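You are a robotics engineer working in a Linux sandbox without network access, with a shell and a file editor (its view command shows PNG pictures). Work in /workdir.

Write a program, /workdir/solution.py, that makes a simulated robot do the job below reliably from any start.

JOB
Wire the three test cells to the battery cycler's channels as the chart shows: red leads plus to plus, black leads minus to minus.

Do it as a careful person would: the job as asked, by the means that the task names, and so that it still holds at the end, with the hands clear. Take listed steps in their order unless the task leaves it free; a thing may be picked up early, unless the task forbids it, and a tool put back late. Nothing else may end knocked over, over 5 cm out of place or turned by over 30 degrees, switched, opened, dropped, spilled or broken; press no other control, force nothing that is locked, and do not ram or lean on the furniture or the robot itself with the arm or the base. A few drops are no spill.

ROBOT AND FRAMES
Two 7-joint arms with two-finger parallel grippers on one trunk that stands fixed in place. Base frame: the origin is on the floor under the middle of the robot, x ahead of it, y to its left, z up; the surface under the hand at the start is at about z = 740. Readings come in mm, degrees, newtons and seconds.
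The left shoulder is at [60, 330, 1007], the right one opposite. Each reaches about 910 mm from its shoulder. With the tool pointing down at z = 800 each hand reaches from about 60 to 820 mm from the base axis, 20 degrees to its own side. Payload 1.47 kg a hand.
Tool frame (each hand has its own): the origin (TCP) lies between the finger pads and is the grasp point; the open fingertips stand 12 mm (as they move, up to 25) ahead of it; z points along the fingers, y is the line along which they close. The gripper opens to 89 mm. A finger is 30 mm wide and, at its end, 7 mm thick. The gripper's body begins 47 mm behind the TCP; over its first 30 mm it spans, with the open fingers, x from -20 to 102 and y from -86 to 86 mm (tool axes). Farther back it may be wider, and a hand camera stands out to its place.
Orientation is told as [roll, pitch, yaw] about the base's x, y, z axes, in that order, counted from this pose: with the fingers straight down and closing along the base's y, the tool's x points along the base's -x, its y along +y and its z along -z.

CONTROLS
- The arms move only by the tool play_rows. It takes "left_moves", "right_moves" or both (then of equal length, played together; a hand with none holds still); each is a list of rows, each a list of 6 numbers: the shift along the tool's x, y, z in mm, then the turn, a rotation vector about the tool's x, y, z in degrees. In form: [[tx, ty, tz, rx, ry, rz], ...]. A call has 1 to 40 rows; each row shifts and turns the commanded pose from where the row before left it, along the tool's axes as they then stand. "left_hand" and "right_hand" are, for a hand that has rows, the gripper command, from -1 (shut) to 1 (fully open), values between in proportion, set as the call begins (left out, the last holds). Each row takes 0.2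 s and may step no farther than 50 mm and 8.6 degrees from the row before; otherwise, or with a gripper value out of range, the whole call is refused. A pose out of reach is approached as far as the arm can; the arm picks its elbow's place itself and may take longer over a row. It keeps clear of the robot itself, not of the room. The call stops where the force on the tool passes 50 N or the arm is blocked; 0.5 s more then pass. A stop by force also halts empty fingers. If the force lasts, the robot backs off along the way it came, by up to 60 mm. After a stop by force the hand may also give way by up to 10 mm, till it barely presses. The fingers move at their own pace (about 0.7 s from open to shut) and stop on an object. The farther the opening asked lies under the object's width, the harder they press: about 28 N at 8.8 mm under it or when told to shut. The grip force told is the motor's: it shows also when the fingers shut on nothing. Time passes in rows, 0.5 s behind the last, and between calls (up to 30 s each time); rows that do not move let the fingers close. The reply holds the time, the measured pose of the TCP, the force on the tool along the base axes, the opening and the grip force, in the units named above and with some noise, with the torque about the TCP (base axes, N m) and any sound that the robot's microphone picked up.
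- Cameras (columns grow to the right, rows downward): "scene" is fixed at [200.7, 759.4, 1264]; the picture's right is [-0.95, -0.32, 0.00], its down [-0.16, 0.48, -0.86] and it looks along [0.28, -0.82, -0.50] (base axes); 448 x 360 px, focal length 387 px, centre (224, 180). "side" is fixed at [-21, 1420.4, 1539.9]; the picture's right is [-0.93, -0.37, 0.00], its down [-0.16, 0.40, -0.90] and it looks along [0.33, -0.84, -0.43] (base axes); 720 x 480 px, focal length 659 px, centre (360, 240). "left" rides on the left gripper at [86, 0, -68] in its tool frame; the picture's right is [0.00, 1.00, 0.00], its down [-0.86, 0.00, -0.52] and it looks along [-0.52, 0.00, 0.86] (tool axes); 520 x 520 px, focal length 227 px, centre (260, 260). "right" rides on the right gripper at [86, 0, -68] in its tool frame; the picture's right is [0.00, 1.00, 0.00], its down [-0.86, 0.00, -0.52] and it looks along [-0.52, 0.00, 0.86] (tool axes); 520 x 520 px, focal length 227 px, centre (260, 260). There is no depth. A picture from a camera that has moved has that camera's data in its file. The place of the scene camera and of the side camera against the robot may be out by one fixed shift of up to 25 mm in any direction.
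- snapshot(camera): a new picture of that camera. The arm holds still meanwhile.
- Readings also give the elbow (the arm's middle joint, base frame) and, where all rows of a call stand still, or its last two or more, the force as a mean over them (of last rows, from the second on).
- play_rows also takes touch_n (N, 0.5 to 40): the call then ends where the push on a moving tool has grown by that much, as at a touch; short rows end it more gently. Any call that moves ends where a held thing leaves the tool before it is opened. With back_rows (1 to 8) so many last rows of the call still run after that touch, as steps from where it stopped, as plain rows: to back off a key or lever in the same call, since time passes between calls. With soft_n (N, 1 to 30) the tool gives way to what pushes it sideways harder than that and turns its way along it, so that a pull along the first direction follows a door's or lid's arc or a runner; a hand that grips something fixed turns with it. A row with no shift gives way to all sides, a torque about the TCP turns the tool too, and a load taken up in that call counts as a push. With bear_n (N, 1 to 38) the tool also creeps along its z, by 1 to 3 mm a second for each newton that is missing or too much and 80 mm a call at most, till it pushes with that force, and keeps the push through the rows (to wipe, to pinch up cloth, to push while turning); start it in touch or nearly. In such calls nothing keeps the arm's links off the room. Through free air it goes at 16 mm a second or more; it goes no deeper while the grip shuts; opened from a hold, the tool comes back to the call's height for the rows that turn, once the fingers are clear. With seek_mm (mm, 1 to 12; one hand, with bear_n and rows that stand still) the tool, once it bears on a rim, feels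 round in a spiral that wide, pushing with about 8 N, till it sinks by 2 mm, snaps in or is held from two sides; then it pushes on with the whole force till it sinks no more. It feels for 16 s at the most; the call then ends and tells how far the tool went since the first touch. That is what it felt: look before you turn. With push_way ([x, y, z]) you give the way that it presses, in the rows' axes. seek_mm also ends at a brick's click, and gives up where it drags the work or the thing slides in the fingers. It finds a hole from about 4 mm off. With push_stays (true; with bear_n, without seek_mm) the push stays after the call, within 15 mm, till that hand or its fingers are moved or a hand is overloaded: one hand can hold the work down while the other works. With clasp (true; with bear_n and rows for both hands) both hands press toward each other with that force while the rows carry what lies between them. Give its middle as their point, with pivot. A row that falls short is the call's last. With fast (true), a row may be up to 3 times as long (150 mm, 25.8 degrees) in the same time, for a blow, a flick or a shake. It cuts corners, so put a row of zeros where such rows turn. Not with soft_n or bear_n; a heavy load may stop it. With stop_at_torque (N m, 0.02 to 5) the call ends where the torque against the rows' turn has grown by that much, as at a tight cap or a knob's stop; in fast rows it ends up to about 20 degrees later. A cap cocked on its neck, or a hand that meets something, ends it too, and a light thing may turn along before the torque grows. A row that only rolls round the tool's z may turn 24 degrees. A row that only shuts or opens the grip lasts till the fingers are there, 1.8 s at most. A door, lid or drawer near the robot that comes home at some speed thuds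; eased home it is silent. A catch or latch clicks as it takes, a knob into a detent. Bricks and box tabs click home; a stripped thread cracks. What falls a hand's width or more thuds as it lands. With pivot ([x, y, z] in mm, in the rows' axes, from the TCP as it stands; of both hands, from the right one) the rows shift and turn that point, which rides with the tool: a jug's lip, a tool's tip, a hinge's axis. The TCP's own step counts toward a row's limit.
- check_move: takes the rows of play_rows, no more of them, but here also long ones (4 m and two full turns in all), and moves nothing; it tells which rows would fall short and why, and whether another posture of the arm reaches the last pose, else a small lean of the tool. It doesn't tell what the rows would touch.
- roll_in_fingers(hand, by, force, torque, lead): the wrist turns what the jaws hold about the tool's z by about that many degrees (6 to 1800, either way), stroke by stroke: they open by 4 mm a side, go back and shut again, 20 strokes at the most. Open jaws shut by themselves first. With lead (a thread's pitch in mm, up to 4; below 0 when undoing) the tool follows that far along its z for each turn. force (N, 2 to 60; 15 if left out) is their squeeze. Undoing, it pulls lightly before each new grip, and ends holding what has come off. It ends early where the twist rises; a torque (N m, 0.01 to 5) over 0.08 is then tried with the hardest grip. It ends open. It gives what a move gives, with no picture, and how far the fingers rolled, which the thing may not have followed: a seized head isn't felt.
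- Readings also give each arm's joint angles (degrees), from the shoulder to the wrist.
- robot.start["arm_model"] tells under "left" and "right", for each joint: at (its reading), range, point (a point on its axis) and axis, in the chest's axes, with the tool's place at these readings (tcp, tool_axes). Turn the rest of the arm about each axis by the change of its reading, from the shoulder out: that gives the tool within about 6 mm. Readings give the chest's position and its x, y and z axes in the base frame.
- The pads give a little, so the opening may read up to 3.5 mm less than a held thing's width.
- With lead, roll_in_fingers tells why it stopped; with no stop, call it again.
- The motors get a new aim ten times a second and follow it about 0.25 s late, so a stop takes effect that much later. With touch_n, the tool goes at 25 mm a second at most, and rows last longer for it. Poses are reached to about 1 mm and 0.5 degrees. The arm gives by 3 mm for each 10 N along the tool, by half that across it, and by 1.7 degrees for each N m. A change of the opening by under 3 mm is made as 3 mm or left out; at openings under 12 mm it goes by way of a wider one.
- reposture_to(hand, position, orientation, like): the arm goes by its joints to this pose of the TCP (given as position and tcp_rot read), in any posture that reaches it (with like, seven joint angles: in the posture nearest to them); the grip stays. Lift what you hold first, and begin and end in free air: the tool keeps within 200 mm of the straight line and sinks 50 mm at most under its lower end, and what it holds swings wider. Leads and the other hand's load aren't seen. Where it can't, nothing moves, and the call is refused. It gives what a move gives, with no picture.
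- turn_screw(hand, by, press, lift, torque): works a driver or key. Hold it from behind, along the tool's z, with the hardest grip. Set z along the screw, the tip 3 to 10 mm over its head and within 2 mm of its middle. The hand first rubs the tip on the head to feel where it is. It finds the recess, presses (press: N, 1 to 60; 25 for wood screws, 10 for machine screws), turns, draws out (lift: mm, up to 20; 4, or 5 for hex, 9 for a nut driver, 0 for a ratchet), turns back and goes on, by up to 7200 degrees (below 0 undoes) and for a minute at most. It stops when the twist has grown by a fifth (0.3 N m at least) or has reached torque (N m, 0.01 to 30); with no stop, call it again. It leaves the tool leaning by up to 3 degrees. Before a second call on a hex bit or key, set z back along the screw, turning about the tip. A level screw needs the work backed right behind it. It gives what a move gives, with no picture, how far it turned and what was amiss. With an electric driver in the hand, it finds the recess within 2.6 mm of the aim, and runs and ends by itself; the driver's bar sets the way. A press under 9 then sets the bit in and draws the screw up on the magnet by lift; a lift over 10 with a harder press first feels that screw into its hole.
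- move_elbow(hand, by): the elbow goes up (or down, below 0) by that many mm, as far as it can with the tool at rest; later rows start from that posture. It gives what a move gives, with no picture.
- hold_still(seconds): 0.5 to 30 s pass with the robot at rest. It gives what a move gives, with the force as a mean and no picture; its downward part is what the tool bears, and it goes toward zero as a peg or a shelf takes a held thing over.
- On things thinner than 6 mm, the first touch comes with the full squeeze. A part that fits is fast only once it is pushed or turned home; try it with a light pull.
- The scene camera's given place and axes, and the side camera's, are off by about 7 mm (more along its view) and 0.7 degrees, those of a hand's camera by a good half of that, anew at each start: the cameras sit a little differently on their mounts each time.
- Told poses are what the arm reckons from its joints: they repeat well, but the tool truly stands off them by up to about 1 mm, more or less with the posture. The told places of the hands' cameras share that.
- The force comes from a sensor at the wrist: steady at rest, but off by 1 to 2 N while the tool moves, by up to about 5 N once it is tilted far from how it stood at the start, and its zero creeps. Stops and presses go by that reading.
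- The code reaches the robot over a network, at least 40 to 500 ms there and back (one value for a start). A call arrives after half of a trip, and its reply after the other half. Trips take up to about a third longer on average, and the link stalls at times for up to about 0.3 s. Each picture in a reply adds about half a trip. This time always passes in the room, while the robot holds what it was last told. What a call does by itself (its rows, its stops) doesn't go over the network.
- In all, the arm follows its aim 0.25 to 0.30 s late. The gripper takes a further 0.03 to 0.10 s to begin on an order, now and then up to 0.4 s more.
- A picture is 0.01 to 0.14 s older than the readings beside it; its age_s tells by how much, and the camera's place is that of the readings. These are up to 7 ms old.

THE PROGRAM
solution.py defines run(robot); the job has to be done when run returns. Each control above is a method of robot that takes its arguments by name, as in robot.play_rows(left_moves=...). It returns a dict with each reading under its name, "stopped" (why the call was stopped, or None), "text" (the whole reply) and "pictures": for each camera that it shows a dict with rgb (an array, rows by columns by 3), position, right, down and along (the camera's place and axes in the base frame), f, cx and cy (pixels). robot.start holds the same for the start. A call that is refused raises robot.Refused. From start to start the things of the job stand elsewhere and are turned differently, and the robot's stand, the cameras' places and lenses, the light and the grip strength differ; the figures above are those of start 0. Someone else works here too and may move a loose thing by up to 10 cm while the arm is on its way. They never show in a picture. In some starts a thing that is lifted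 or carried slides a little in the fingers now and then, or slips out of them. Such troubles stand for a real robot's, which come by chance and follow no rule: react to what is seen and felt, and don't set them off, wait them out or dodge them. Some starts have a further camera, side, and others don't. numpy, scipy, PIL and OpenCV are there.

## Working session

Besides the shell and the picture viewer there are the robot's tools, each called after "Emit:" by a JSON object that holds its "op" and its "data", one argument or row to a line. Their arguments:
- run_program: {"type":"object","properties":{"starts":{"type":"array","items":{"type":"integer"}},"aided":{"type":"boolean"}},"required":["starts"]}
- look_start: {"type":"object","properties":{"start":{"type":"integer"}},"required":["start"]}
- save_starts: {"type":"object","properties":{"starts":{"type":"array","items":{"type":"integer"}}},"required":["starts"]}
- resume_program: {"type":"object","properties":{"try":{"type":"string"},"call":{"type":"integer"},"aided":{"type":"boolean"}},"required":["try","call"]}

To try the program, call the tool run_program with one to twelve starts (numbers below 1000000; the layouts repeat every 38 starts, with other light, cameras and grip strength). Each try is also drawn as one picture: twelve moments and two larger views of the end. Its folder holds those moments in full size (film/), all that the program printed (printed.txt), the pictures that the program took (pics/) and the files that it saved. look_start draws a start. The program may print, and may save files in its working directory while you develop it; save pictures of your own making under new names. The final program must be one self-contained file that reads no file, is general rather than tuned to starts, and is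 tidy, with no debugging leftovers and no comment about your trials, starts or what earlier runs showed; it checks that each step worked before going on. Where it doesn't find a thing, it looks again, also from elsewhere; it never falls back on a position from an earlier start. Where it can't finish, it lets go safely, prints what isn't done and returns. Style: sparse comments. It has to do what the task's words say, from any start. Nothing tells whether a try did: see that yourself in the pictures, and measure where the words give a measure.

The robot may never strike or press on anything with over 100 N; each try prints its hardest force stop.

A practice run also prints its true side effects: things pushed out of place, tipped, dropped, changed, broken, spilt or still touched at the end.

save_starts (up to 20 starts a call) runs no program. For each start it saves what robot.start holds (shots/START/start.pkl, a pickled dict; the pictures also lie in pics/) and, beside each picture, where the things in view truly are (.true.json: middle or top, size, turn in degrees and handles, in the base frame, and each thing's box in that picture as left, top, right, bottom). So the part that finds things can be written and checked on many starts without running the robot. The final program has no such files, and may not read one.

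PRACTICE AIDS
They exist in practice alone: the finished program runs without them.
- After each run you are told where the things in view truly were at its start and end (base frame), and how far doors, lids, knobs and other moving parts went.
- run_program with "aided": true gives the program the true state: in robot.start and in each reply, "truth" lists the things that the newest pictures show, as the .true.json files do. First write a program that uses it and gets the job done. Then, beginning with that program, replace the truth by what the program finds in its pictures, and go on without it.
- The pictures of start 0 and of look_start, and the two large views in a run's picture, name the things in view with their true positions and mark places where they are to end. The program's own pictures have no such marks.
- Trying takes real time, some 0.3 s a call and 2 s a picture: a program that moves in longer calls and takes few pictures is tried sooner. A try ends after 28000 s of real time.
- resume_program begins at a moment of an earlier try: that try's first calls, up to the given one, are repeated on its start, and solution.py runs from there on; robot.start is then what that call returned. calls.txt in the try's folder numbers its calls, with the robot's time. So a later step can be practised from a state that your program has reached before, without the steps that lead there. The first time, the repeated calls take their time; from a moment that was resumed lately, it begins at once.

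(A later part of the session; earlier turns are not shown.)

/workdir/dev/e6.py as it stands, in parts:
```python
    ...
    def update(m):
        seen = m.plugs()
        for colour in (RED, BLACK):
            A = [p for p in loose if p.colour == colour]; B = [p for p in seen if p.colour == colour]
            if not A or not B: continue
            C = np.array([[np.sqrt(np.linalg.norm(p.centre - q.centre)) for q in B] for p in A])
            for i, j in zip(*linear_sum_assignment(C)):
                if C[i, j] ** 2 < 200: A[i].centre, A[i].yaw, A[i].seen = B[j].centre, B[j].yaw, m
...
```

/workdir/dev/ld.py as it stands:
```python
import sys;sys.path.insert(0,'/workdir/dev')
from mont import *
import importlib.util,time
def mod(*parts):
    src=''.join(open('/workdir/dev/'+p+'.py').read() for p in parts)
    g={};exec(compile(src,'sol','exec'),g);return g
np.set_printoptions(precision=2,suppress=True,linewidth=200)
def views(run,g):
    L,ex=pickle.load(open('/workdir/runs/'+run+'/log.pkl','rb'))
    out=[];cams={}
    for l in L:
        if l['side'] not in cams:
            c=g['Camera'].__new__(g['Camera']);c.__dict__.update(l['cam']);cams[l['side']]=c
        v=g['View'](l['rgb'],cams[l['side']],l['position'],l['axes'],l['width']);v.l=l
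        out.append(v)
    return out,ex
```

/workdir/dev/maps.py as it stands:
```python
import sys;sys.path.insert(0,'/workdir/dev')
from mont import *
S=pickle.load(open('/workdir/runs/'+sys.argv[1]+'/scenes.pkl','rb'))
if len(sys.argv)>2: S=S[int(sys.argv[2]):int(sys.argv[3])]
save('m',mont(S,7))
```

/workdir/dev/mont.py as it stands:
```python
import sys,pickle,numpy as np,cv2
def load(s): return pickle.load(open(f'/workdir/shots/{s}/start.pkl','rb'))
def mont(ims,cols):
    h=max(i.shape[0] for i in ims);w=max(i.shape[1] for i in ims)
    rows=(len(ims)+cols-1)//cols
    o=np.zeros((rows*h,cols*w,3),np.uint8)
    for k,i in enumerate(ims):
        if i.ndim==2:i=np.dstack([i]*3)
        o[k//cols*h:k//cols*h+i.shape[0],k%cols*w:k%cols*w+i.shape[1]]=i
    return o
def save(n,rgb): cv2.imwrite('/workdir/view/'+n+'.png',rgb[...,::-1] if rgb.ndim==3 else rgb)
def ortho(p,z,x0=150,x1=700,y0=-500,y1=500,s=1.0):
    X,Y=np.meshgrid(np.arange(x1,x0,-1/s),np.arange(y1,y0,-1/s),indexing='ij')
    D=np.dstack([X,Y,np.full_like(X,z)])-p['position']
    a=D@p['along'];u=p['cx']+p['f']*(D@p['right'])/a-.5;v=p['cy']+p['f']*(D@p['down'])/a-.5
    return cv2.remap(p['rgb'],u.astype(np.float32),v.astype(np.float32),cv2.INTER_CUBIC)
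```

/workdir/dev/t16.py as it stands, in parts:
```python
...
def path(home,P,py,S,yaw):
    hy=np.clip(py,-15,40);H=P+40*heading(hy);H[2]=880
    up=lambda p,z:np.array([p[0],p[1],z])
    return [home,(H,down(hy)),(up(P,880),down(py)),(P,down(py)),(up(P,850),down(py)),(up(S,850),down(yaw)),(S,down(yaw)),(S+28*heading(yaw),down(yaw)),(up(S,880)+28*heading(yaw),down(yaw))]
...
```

Emit:
{"op": "run_program", "data": {
  "starts": [2,3,4,6,7,8,9,10,17,18],
  "aided": true
}}

```text
start 2: the program ran to its end; ended at 535 s after 303 calls; force stops 0; side effects: none; picture: runs/017_start2/film.png
truly, at the start (base frame, mm): red test lead middle [368.0, 336.0, 743.0]; red banana plug middle [483.0, 430.0, 746.0], turned -61.0 degrees; red banana plug middle [509.0, 384.0, 746.0], turned -61.0 degrees; black test lead middle [401.0, 249.0, 743.0]; black banana plug middle [535.0, 312.0, 746.0], turned -75.0 degrees; black banana plug middle [549.0, 262.0, 746.0], turned -75.0 degrees; red test lead middle [376.0, 73.0, 743.0]; red banana plug middle [484.0, 175.0, 746.0], turned -54.0 degrees; red banana plug middle [501.0, 146.0, 746.0], turned -54.0 degrees; black test lead middle [383.0, 36.0, 745.0]; black banana plug middle [534.0, 57.0, 746.0], turned -90.0 degrees; black banana plug middle [524.0, 6.0, 746.0], turned -94.0 degrees; red test lead middle [414.0, -45.0, 743.0]; red banana plug middle [562.0, -47.0, 746.0], turned -101.0 degrees; red banana plug middle [552.0, -98.0, 746.0], turned -101.0 degrees; black test lead middle [341.0, -195.0, 743.0]
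truly, at the end (base frame, mm): red test lead middle [457.0, 313.0, 762.0]; red banana plug middle [594.0, 384.0, 790.0], turned -95.0 degrees; red banana plug middle [600.0, 243.0, 790.0], turned -90.0 degrees; black test lead middle [456.0, 275.0, 761.0]; black banana plug middle [591.0, 346.0, 790.0], turned -95.0 degrees; black banana plug middle [600.0, 205.0, 790.0], turned -90.0 degrees; red test lead middle [522.0, 275.0, 781.0]; red banana plug middle [600.0, 91.0, 790.0], turned -90.0 degrees; red banana plug middle [601.0, 460.0, 790.0], turned -95.0 degrees; black test lead middle [519.0, 244.0, 790.0]; black banana plug middle [600.0, 53.0, 790.0], turned -90.0 degrees; black banana plug middle [598.0, 422.0, 790.0], turned -95.0 degrees; red test lead middle [467.0, -79.0, 764.0]; red banana plug middle [600.0, 15.0, 790.0], turned -90.0 degrees; red banana plug middle [606.0, -186.0, 790.0], turned -99.0 degrees; black test lead middle [463.0, -118.0, 765.0]
All three cells are wired.
shifts 0 alarms 0 bad 0 pics 51 margin 72

start 3: the program ran to its end; ended at 760 s after 503 calls; force stops 0; side effects: none; picture: runs/017_start3/film.png
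truly, at the start (base frame, mm): red test lead middle [335.0, 283.0, 743.0]; red banana plug middle [482.0, 265.0, 746.0], turned -107.0 degrees; red banana plug middle [467.0, 216.0, 746.0], turned -107.0 degrees; black test lead middle [347.0, 86.0, 743.0]; black banana plug middle [489.0, 130.0, 746.0], turned -83.0 degrees; black banana plug middle [496.0, 79.0, 746.0], turned -83.0 degrees; red test lead middle [404.0, -5.0, 743.0]; red banana plug middle [549.0, 32.0, 746.0], turned -82.0 degrees; red banana plug middle [551.0, -20.0, 746.0], turned -86.0 degrees; black test lead middle [362.0, -78.0, 743.0]; black banana plug middle [504.0, -95.0, 746.0], turned -104.0 degrees; black banana plug middle [500.0, -144.0, 746.0], turned -107.0 degrees; red test lead middle [410.0, -260.0, 745.0]; red banana plug middle [544.0, -195.0, 746.0], turned -66.0 degrees; red banana plug middle [555.0, -239.0, 747.0], turned -71.0 degrees; black test lead middle [382.0, -255.0, 743.0]
truly, at the end (base frame, mm): red test lead middle [458.0, 152.0, 762.0]; red banana plug middle [600.0, 231.0, 790.0], turned -90.0 degrees; red banana plug middle [595.0, 82.0, 790.0], turned -84.0 degrees; black test lead middle [461.0, 116.0, 761.0]; black banana plug middle [600.0, 193.0, 790.0], turned -90.0 degrees; black banana plug middle [599.0, 45.0, 790.0], turned -84.0 degrees; red test lead middle [533.0, 116.0, 783.0]; red banana plug middle [611.0, -69.0, 790.0], turned -85.0 degrees; red banana plug middle [600.0, 307.0, 790.0], turned -90.0 degrees; black test lead middle [516.0, 77.0, 778.0]; black banana plug middle [614.0, -106.0, 790.0], turned -85.0 degrees; black banana plug middle [600.0, 269.0, 790.0], turned -90.0 degrees; red test lead middle [519.0, -220.0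, 774.0]; red banana plug middle [618.0, -144.0, 790.0], turned -84.0 degrees; red banana plug middle [625.0, -340.0, 790.0], turned -96.0 degrees; black test lead middle [487.0, -289.0, 763.0]
Trouble with CH 4 -: a black plug couldn't be got clear of the cords.
Trouble with CH 4 -: a black plug couldn't be got clear of the cords.
All three cells are wired.
shifts 15 alarms 0 bad 0 pics 71 margin 137

start 4: the program ran to its end; ended at 677 s after 385 calls; force stops 0; side effects: none; picture: runs/017_start4/film.png
truly, at the start (base frame, mm): red test lead middle [330.0, 295.0, 743.0]; red banana plug middle [475.0, 265.0, 746.0], turned -112.0 degrees; red banana plug middle [456.0, 217.0, 746.0], turned -112.0 degrees; black test lead middle [345.0, 54.0, 743.0]; black banana plug middle [490.0, 87.0, 746.0], turned -87.0 degrees; black banana plug middle [493.0, 35.0, 746.0], turned -87.0 degrees; red test lead middle [329.0, -103.0, 743.0]; red banana plug middle [450.0, -17.0, 746.0], turned -65.0 degrees; red banana plug middle [473.0, -64.0, 746.0], turned -65.0 degrees; black test lead middle [298.0, -188.0, 744.0]; black banana plug middle [402.0, -107.0, 747.0], turned -73.0 degrees; black banana plug middle [449.0, -133.0, 746.0], turned -64.0 degrees; red test lead middle [344.0, -244.0, 744.0]; red banana plug middle [465.0, -240.0, 746.0], turned -113.0 degrees; red banana plug middle [504.0, -272.0, 746.0], turned -99.0 degrees; black test lead middle [309.0, -419.0, 743.0]
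truly, at the end (base frame, mm): red test lead middle [467.0, 107.0, 760.0]; red banana plug middle [622.0, 167.0, 790.0], turned -77.0 degrees; red banana plug middle [587.0, 43.0, 790.0], turned -93.0 degrees; black test lead middle [471.0, 49.0, 763.0]; black banana plug middle [631.0, 130.0, 790.0], turned -77.0 degrees; black banana plug middle [584.0, 5.0, 790.0], turned -93.0 degrees; red test lead middle [502.0, 66.0, 773.0]; red banana plug middle [580.0, -109.0, 790.0], turned -93.0 degrees; red banana plug middle [605.0, 240.0, 790.0], turned -77.0 degrees; black test lead middle [484.0, 28.0, 771.0]; black banana plug middle [613.0, 203.0, 790.0], turned -77.0 degrees; black banana plug middle [578.0, -147.0, 790.0], turned -93.0 degrees; red test lead middle [430.0, -280.0, 764.0]; red banana plug middle [576.0, -185.0, 790.0], turned -93.0 degrees; red banana plug middle [550.0, -403.0, 790.0], turned -92.0 degrees; black test lead middle [427.0, -323.0, 765.0]
Trouble with CH 3 +: a red lead caught on something.
All three cells are wired.
shifts 6 alarms 0 bad 0 pics 60 margin 107

start 6: the program ran to its end; ended at 535 s after 305 calls; force stops 0; side effects: none; picture: runs/017_start6/film.png
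truly, at the start (base frame, mm): red test lead middle [374.0, 496.0, 743.0]; red banana plug middle [517.0, 458.0, 746.0], turned -115.0 degrees; red banana plug middle [495.0, 411.0, 746.0], turned -115.0 degrees; black test lead middle [349.0, 273.0, 743.0]; black banana plug middle [497.0, 284.0, 746.0], turned -96.0 degrees; black banana plug middle [492.0, 232.0, 746.0], turned -96.0 degrees; red test lead middle [363.0, 111.0, 743.0]; red banana plug middle [502.0, 163.0, 746.0], turned -80.0 degrees; red banana plug middle [511.0, 112.0, 746.0], turned -80.0 degrees; black test lead middle [372.0, -5.0, 743.0]; black banana plug middle [506.0, 60.0, 746.0], turned -73.0 degrees; black banana plug middle [519.0, 10.0, 746.0], turned -78.0 degrees; red test lead middle [364.0, -77.0, 744.0]; red banana plug middle [510.0, -70.0, 746.0], turned -91.0 degrees; red banana plug middle [508.0, -119.0, 746.0], turned -99.0 degrees; black test lead middle [397.0, -177.0, 743.0]
truly, at the end (base frame, mm): red test lead middle [459.0, 319.0, 762.0]; red banana plug middle [610.0, 378.0, 790.0], turned -93.0 degrees; red banana plug middle [586.0, 240.0, 790.0], turned -90.0 degrees; black test lead middle [459.0, 286.0, 761.0]; black banana plug middle [608.0, 340.0, 790.0], turned -93.0 degrees; black banana plug middle [587.0, 202.0, 790.0], turned -90.0 degrees; red test lead middle [499.0, 275.0, 773.0]; red banana plug middle [615.0, 453.0, 790.0], turned -93.0 degrees; red banana plug middle [588.0, 88.0, 790.0], turned -90.0 degrees; black test lead middle [506.0, 237.0, 775.0]; black banana plug middle [588.0, 50.0, 790.0], turned -90.0 degrees; black banana plug middle [613.0, 415.0, 790.0], turned -93.0 degrees; red test lead middle [462.0, -95.0, 765.0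]; red banana plug middle [588.0, 12.0, 790.0], turned -89.0 degrees; red banana plug middle [604.0, -208.0, 790.0], turned -99.0 degrees; black test lead middle [459.0, -134.0, 765.0]
All three cells are wired.
shifts 0 alarms 0 bad 0 pics 51 margin 76

start 7: the program ran to its end; ended at 829 s after 553 calls; force stops 0; side effects: none; picture: runs/017_start7/film.png
truly, at the start (base frame, mm): red test lead middle [335.0, 241.0, 743.0]; red banana plug middle [478.0, 282.0, 746.0], turned -84.0 degrees; red banana plug middle [483.0, 231.0, 746.0], turned -84.0 degrees; black test lead middle [397.0, 98.0, 743.0]; black banana plug middle [533.0, 178.0, 746.0], turned -60.0 degrees; black banana plug middle [533.0, 120.0, 746.0], turned -69.0 degrees; red test lead middle [376.0, 0.0, 743.0]; red banana plug middle [500.0, 75.0, 746.0], turned -64.0 degrees; red banana plug middle [523.0, 36.0, 746.0], turned -68.0 degrees; black test lead middle [392.0, -48.0, 743.0]; black banana plug middle [541.0, -44.0, 746.0], turned -97.0 degrees; black banana plug middle [533.0, -94.0, 746.0], turned -96.0 degrees; red test lead middle [373.0, -126.0, 743.0]; red banana plug middle [519.0, -151.0, 746.0], turned -110.0 degrees; red banana plug middle [502.0, -200.0, 746.0], turned -110.0 degrees; black test lead middle [401.0, -335.0, 743.0]
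truly, at the end (base frame, mm): red test lead middle [485.0, 151.0, 764.0]; red banana plug middle [613.0, 84.0, 790.0], turned -90.0 degrees; red banana plug middle [615.0, 228.0, 790.0], turned -79.0 degrees; black test lead middle [480.0, 124.0, 759.0]; black banana plug middle [622.0, 191.0, 790.0], turned -79.0 degrees; black banana plug middle [613.0, 46.0, 790.0], turned -90.0 degrees; red test lead middle [520.0, 182.0, 782.0]; red banana plug middle [412.0, 145.0, 748.0], turned -48.0 degrees; red banana plug middle [601.0, 303.0, 790.0], turned -79.0 degrees; black test lead middle [506.0, 74.0, 768.0]; black banana plug middle [608.0, 266.0, 790.0], turned -79.0 degrees; black banana plug middle [614.0, -106.0, 790.0], turned -90.0 degrees; red test lead middle [482.0, -235.0, 763.0]; red banana plug middle [614.0, -144.0, 790.0], turned -90.0 degrees; red banana plug middle [622.0, -343.0, 790.0], turned -99.0 degrees; black test lead middle [493.0, -282.0, 766.0]
Trouble with cell A -: a plug didn't go home in cell A -.
Trouble with CH 3 +: a red plug wasn't found.
Trouble with CH 3 +: a red plug wasn't found.
Not done: no plug in CH 3 +.
shifts 4 alarms 0 bad 0 pics 116 margin 82

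start 8: the program ran to its end; ended at 618 s after 378 calls; force stops 0; side effects: none; picture: runs/017_start8/film.png
truly, at the start (base frame, mm): red test lead middle [314.0, 185.0, 743.0]; red banana plug middle [456.0, 237.0, 746.0], turned -81.0 degrees; red banana plug middle [460.0, 183.0, 746.0], turned -77.0 degrees; black test lead middle [397.0, 177.0, 743.0]; black banana plug middle [538.0, 224.0, 746.0], turned -81.0 degrees; black banana plug middle [545.0, 172.0, 746.0], turned -81.0 degrees; red test lead middle [362.0, 97.0, 743.0]; red banana plug middle [514.0, 108.0, 746.0], turned -95.0 degrees; red banana plug middle [501.0, 80.0, 747.0], turned -83.0 degrees; black test lead middle [413.0, 31.0, 743.0]; black banana plug middle [557.0, -12.0, 746.0], turned -114.0 degrees; black banana plug middle [532.0, -58.0, 746.0], turned -118.0 degrees; red test lead middle [424.0, -242.0, 743.0]; red banana plug middle [542.0, -150.0, 746.0], turned -62.0 degrees; red banana plug middle [566.0, -196.0, 746.0], turned -62.0 degrees; black test lead middle [354.0, -345.0, 743.0]
truly, at the end (base frame, mm): red test lead middle [465.0, 198.0, 762.0]; red banana plug middle [595.0, 277.0, 790.0], turned -86.0 degrees; red banana plug middle [615.0, 144.0, 790.0], turned -88.0 degrees; black test lead middle [469.0, 150.0, 761.0]; black banana plug middle [598.0, 239.0, 790.0], turned -86.0 degrees; black banana plug middle [616.0, 106.0, 790.0], turned -88.0 degrees; red test lead middle [498.0, 167.0, 772.0]; red banana plug middle [590.0, 353.0, 790.0], turned -86.0 degrees; red banana plug middle [619.0, -8.0, 790.0], turned -90.0 degrees; black test lead middle [567.0, 105.0, 791.0]; black banana plug middle [620.0, -47.0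, 790.0], turned -88.0 degrees; black banana plug middle [593.0, 315.0, 790.0], turned -86.0 degrees; red test lead middle [485.0, -194.0, 764.0]; red banana plug middle [621.0, -84.0, 790.0], turned -88.0 degrees; red banana plug middle [616.0, -302.0, 790.0], turned -85.0 degrees; black test lead middle [487.0, -236.0, 765.0]
All three cells are wired.
shifts 6 alarms 0 bad 0 pics 57 margin 152

start 9: the program ran to its end; ended at 664 s after 390 calls; force stops 0; side effects: none; picture: runs/017_start9/film.png
truly, at the start (base frame, mm): red test lead middle [336.0, 268.0, 743.0]; red banana plug middle [484.0, 277.0, 746.0], turned -97.0 degrees; red banana plug middle [478.0, 225.0, 746.0], turned -97.0 degrees; black test lead middle [314.0, 164.0, 743.0]; black banana plug middle [462.0, 143.0, 746.0], turned -108.0 degrees; black banana plug middle [445.0, 94.0, 746.0], turned -108.0 degrees; red test lead middle [308.0, -29.0, 743.0]; red banana plug middle [453.0, 27.0, 746.0], turned -82.0 degrees; red banana plug middle [450.0, -31.0, 746.0], turned -75.0 degrees; black test lead middle [305.0, -53.0, 745.0]; black banana plug middle [445.0, -71.0, 747.0], turned -107.0 degrees; black banana plug middle [444.0, -120.0, 746.0], turned -111.0 degrees; red test lead middle [298.0, -258.0, 743.0]; red banana plug middle [432.0, -193.0, 746.0], turned -74.0 degrees; red banana plug middle [446.0, -243.0, 746.0], turned -74.0 degrees; black test lead middle [387.0, -453.0, 743.0]
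truly, at the end (base frame, mm): red test lead middle [419.0, 164.0, 762.0]; red banana plug middle [548.0, 90.0, 790.0], turned -87.0 degrees; red banana plug middle [545.0, 233.0, 790.0], turned -93.0 degrees; black test lead middle [408.0, 116.0, 761.0]; black banana plug middle [544.0, 195.0, 790.0], turned -93.0 degrees; black banana plug middle [551.0, 52.0, 790.0], turned -87.0 degrees; red test lead middle [479.0, 122.0, 783.0]; red banana plug middle [556.0, -62.0, 790.0], turned -88.0 degrees; red banana plug middle [549.0, 308.0, 790.0], turned -92.0 degrees; black test lead middle [467.0, 94.0, 790.0]; black banana plug middle [559.0, -100.0, 790.0], turned -87.0 degrees; black banana plug middle [547.0, 271.0, 790.0], turned -93.0 degrees; red test lead middle [459.0, -254.0, 767.0]; red banana plug middle [585.0, -357.0, 790.0], turned -89.0 degrees; red banana plug middle [561.0, -138.0, 790.0], turned -87.0 degrees; black test lead middle [441.0, -293.0, 764.0]
All three cells are wired.
shifts 6 alarms 0 bad 0 pics 63 margin 114

start 10: the program ran to its end; ended at 595 s after 326 calls; force stops 0; side effects: none; picture: runs/017_start10/film.png
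truly, at the start (base frame, mm): red test lead middle [315.0, 270.0, 743.0]; red banana plug middle [444.0, 344.0, 746.0], turned -70.0 degrees; red banana plug middle [461.0, 296.0, 746.0], turned -70.0 degrees; black test lead middle [344.0, 168.0, 743.0]; black banana plug middle [491.0, 187.0, 746.0], turned -93.0 degrees; black banana plug middle [489.0, 135.0, 746.0], turned -93.0 degrees; red test lead middle [321.0, 6.0, 743.0]; red banana plug middle [448.0, 73.0, 746.0], turned -75.0 degrees; red banana plug middle [470.0, 33.0, 746.0], turned -74.0 degrees; black test lead middle [343.0, -5.0, 747.0]; black banana plug middle [487.0, -42.0, 747.0], turned 77.0 degrees; black banana plug middle [452.0, -94.0, 747.0], turned 47.0 degrees; red test lead middle [321.0, -111.0, 743.0]; red banana plug middle [462.0, -158.0, 746.0], turned -115.0 degrees; red banana plug middle [437.0, -204.0, 746.0], turned -121.0 degrees; black test lead middle [308.0, -285.0, 743.0]
truly, at the end (base frame, mm): red test lead middle [428.0, 213.0, 764.0]; red banana plug middle [567.0, 146.0, 790.0], turned -92.0 degrees; red banana plug middle [550.0, 281.0, 790.0], turned -90.0 degrees; black test lead middle [419.0, 164.0, 760.0]; black banana plug middle [550.0, 243.0, 790.0], turned -90.0 degrees; black banana plug middle [566.0, 108.0, 790.0], turned -91.0 degrees; red test lead middle [452.0, 174.0, 772.0]; red banana plug middle [550.0, 357.0, 790.0], turned -90.0 degrees; red banana plug middle [563.0, -6.0, 790.0], turned -92.0 degrees; black test lead middle [451.0, 136.0, 774.0]; black banana plug middle [562.0, -44.0, 790.0], turned 88.0 degrees; black banana plug middle [550.0, 319.0, 790.0], turned 90.0 degrees; red test lead middle [424.0, -181.0, 764.0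]; red banana plug middle [562.0, -82.0, 790.0], turned -91.0 degrees; red banana plug middle [557.0, -294.0, 790.0], turned -95.0 degrees; black test lead middle [422.0, -218.0, 765.0]
All three cells are wired.
shifts 1 alarms 0 bad 0 pics 53 margin 127

start 17: the program ran to its end; ended at 730 s after 443 calls; force stops 0; side effects: none; picture: runs/017_start17/film.png
truly, at the start (base frame, mm): red test lead middle [333.0, 278.0, 743.0]; red banana plug middle [478.0, 250.0, 746.0], turned -111.0 degrees; red banana plug middle [460.0, 201.0, 746.0], turned -111.0 degrees; black test lead middle [372.0, -49.0, 746.0]; black banana plug middle [427.0, 89.0, 746.0], turned 157.0 degrees; black banana plug middle [480.0, 40.0, 746.0], turned 126.0 degrees; red test lead middle [381.0, 16.0, 743.0]; red banana plug middle [524.0, -29.0, 746.0], turned -117.0 degrees; red banana plug middle [495.0, -75.0, 746.0], turned -111.0 degrees; black test lead middle [331.0, -172.0, 743.0]; black banana plug middle [471.0, -122.0, 746.0], turned -80.0 degrees; black banana plug middle [480.0, -173.0, 746.0], turned -80.0 degrees; red test lead middle [354.0, -260.0, 744.0]; red banana plug middle [501.0, -235.0, 746.0], turned -90.0 degrees; red banana plug middle [500.0, -286.0, 746.0], turned -96.0 degrees; black test lead middle [422.0, -331.0, 743.0]
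truly, at the end (base frame, mm): red test lead middle [427.0, 116.0, 765.0]; red banana plug middle [562.0, 49.0, 790.0], turned -92.0 degrees; red banana plug middle [554.0, 172.0, 790.0], turned -91.0 degrees; black test lead middle [454.0, 25.0, 779.0]; black banana plug middle [553.0, 134.0, 790.0], turned 88.0 degrees; black banana plug middle [561.0, 11.0, 790.0], turned 88.0 degrees; red test lead middle [452.0, 74.0, 767.0]; red banana plug middle [557.0, -103.0, 790.0], turned 88.0 degrees; red banana plug middle [556.0, 248.0, 790.0], turned -91.0 degrees; black test lead middle [452.0, 23.0, 777.0]; black banana plug middle [555.0, 210.0, 790.0], turned -91.0 degrees; black banana plug middle [555.0, -141.0, 790.0], turned -92.0 degrees; red test lead middle [451.0, -295.0, 766.0]; red banana plug middle [554.0, -179.0, 790.0], turned -92.0 degrees; red banana plug middle [612.0, -393.0, 790.0], turned -99.0 degrees; black test lead middle [447.0, -333.0, 763.0]
Trouble with CH 3 +: CH 3 + didn't show ahead of the pin.
Trouble with CH 3 +: CH 3 + didn't show ahead of the pin.
Trouble with CH 3 +: a plug didn't go home in CH 3 +.
All three cells are wired.
shifts 4 alarms 0 bad 1 pics 67 margin 76

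start 18: the program ran to its end; ended at 705 s after 375 calls; force stops 0; side effects: none; picture: runs/017_start18/film.png
truly, at the start (base frame, mm): red test lead middle [348.0, 387.0, 743.0]; red banana plug middle [496.0, 394.0, 746.0], turned -97.0 degrees; red banana plug middle [490.0, 343.0, 746.0], turned -97.0 degrees; black test lead middle [336.0, 219.0, 743.0]; black banana plug middle [469.0, 286.0, 746.0], turned -73.0 degrees; black banana plug middle [484.0, 236.0, 746.0], turned -73.0 degrees; red test lead middle [347.0, 115.0, 743.0]; red banana plug middle [485.0, 164.0, 746.0], turned -81.0 degrees; red banana plug middle [497.0, 114.0, 746.0], turned -88.0 degrees; black test lead middle [355.0, 48.0, 744.0]; black banana plug middle [504.0, 31.0, 746.0], turned -102.0 degrees; black banana plug middle [487.0, -16.0, 746.0], turned -109.0 degrees; red test lead middle [302.0, -45.0, 743.0]; red banana plug middle [449.0, -66.0, 746.0], turned -108.0 degrees; red banana plug middle [433.0, -116.0, 746.0], turned -108.0 degrees; black test lead middle [347.0, -301.0, 743.0]
truly, at the end (base frame, mm): red test lead middle [425.0, 265.0, 763.0]; red banana plug middle [571.0, 208.0, 790.0], turned -95.0 degrees; red banana plug middle [541.0, 337.0, 790.0], turned -89.0 degrees; black test lead middle [417.0, 216.0, 761.0]; black banana plug middle [542.0, 299.0, 790.0], turned -89.0 degrees; black banana plug middle [568.0, 170.0, 790.0], turned -95.0 degrees; red test lead middle [468.0, 234.0, 778.0]; red banana plug middle [559.0, 57.0, 790.0], turned -95.0 degrees; red banana plug middle [540.0, 413.0, 790.0], turned -89.0 degrees; black test lead middle [451.0, 174.0, 788.0]; black banana plug middle [555.0, 19.0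, 790.0], turned -95.0 degrees; black banana plug middle [540.0, 375.0, 790.0], turned -88.0 degrees; red test lead middle [434.0, -123.0, 767.0]; red banana plug middle [540.0, -240.0, 790.0], turned -93.0 degrees; red banana plug middle [553.0, -19.0, 790.0], turned -94.0 degrees; black test lead middle [411.0, -155.0, 763.0]
Trouble with cell D +: a red lead caught on something.
All three cells are wired.
shifts 4 alarms 0 bad 0 pics 58 margin 78
```

```bash
cd /workdir; grep -n "SHIFT\|=====\|TROUBLE\|^at \|moved\|^in \|carry\|room" runs/017_start7/notes.txt | sed 's/ M \[[^]]*\]//; s/ 746.5\]/]/g; s/  */ /g' | cut -c1-150; python3 dev/maps.py 017_start7; python3 - <<'EOF'
import sys;sys.path.insert(0,'/workdir/dev')
from ld import *
g=mod('p1_vision','p2_plugs');globals().update(g)
V,ex=views('017_start7',g)
print([(i,v.l['tag'][:4]) for i,v in enumerate(V) if i>35 and v.l['tag']!='search'])
EOF
```

```text
5:room 685.0 750.0
32:===== black [ 546.7 -334.2 ] -> cell D - 104.7
34:at black [ 546.3 -335.3 ] -8.6 89.0 blocked 0.0 0.0
39:in 7.4 127.2 r [597.6, -376.7, 809.9] [0.0, 0.3, -9.6] F [-5.8, 0.4, 2.4] w 13.0 25.6
41:===== black [530. 177. ] -> cell B - 131.8
44:at black [530. 176.4] 30.9 99.9 blocked 0.0 0.0
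49:in 7.0 158.0 l [603.6, 187.5, 809.4] [0.1, 0.3, 10.5] F [-5.0, -0.1, -0.3] w 13.0 25.4
51:===== red [479.8 230.3] -> cell B + 162.9
53:at red [480.6 230.2] 5.8 99.9 blocked 0.0 0.0
58:in 7.0 186.0 l [596.9, 225.1, 810.1] [-0.4, 0.4, 10.8] F [-4.5, -0.3, -0.3] w 13.0 26.1
61:===== red [520.1 35.2] -> cell A + 191.7
63:moved black [530. 118. ] [572.1 105.9] 11.0 88.3
64:at red [520. 34.9] 22.5 99.8 blocked 0.0 0.0
69:in 7.4 221.9 l [582.1, 299.2, 810.0] [0.0, 0.0, 10.8] F [-3.5, 0.0, -1.6] w 13.0 26.2
71:===== red [ 516.1 -149.9 ] -> CH 4 + 226.7
74:at red [ 515.9 -150. ] -20.0 99.1 blocked 0.0 0.0
79:in 7.1 251.8 r [594.9, -143.6, 810.0] [-0.1, 0.2, 0.3] F [-3.8, -0.5, 1.3] w 13.0 25.9
81:===== black [516.5 -87.5] -> CH 3 - 256.6
83:at black [515.8 -86.1] -43.1 99.7 blocked 0.0 0.0
88:in 7.0 278.8 r [595.1, -105.6, 809.9] [-0.2, 0.4, 0.6] F [-5.1, -1.7, 1.9] w 13.0 26.0
90:===== red [ 499.1 -199. ] -> cell D + 283.8
92:at red [ 510.1 -214.1 ] -17.2 98.6 blocked 0.0 0.0
97:in 6.8 309.0 r [603.0, -339.5, 809.4] [-0.2, 0.5, -9.0] F [-3.2, 0.0, -0.3] w 13.0 25.7
99:===== black [545.8 -45.9] -> cell A - 313.6
102:moved black [545.8 -45.9] [584.6 -70.1] -72.4 99.8
104:at black [584.4 -70. ] -71.9 98.1 blocked 0.0 397.8
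105:SHIFT black [584.4 -70. ] -71.9 hold [548.4 14.3] -56.9 14.0 False 0.0 goal [449.1 26.3] 0.0 56.9
110:moved red [497.3 73.4] [495.4 34. ] -28.0 98.5
111:at black [518.6 -41.3] -67.6 99.4 blocked 0.0 0.0
116:in 3.1 374.7 l [585.0, 261.5, 809.8] [0.1, 0.4, 10.7] F [-0.7, 0.1, -0.1] w 13.0 25.5 stopped in row 5 (left hand): the force on the tool changed 
118:TROUBLE a plug didn't go home in cell A -
119:===== black [518.6 -41.3] -> cell A - 398.6
121:moved red [495.4 34. ] [454.4 29.6] -79.2 99.0
122:at black [522.3 -40.1] -70.3 99.0 blocked 0.0 0.0
127:in 7.1 432.2 l [589.5, 262.3, 810.4] [0.1, 0.1, 10.6] F [-6.3, 0.8, 1.5] w 13.0 26.0
129:===== red [454.4 29.6] -> CH 3 + 436.8
132:moved red [454.4 29.6] [492.9 136. ] -81.6 90.8
134:at red [492.7 133. ] -77.1 93.2 blocked 293.3 86.5
135:SHIFT red [492.7 133. ] -77.1 hold [468.1 221.2] -71.1 14.0 False 0.0 goal [342.3 253.7] 0.0 217.4
140:moved red [475. 282. ] [472.2 315.7] 33.2 89.8
174:TROUBLE a red plug wasn't found
175:===== black [586.2 102.2] -> CH 1 - 576.8
178:at black [585.9 102.8] -4.1 100.0 blocked 0.0 0.0
183:in 6.8 601.9 l [594.7, 45.4, 809.8] [0.0, 0.2, 0.7] F [-6.5, 1.5, 1.2] w 13.0 25.6
185:===== black [ 553. -397.2 ] -> CH 4 - 606.9
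188:at black [ 552.8 -397.1 ] 6.2 85.5 blocked 0.0 73.5
189:SHIFT black [ 552.8 -397.1 ] 6.2 hold [ 548.8 -397.5 ] 6.2 20.0 True 0.0 goal [ 534.8 -421.8 ] 0.0 10.1
195:in 8.1 644.2 r [596.2, -181.7, 809.8] [0.0, 0.1, 0.4] F [-3.0, -1.1, 1.4] w 13.0 25.7
197:===== red [472.6 315.2] -> CH 1 + 649.8
200:at red [472.6 318.1] 43.7 90.2 blocked 206.6 0.0
201:SHIFT red [472.6 318.1] 43.7 hold [490. 334.7] 43.7 20.0 True 0.0 goal [509.8 354.5] -31.7 13.0
206:at red [492.4 350. ] 38.6 99.7 blocked 0.0 0.0
211:in 7.0 697.6 l [594.9, 83.9, 809.2] [-0.1, 0.1, 0.5] F [-5.2, 1.1, 1.1] w 13.0 26.5
213:===== red [413.7 196.3] -> CH 3 + 702.2
229:moved red [413.7 196.3] [509.5 176.6] -3.0 66.2
248:TROUBLE a red plug wasn't found
[(36, 'hove'), (37, 'plug'), (38, 'hove'), (39, 'hove'), (40, 'hove'), (41, 'plug'), (42, 'plug'), (43, 'hove'), (44, 'plug'), (45, 'hove'), (46, 'hove'), (47, 'hove'), (48, 'hove'), (49, 'hove'), (50, 'hove'), (51, 'hove'), (76, 'hove'), (77, 'plug'), (78, 'hove'), (79, 'plug'), (80, 'hove'), (81, 'hove'), (82, 'plug'), (83, 'hove'), (84, 'hove'), (85, 'hove'), (86, 'hove'), (87, 'hove'), (96, 'hove'), (113, 'face'), (114, 'face'), (115, 'face')]
```

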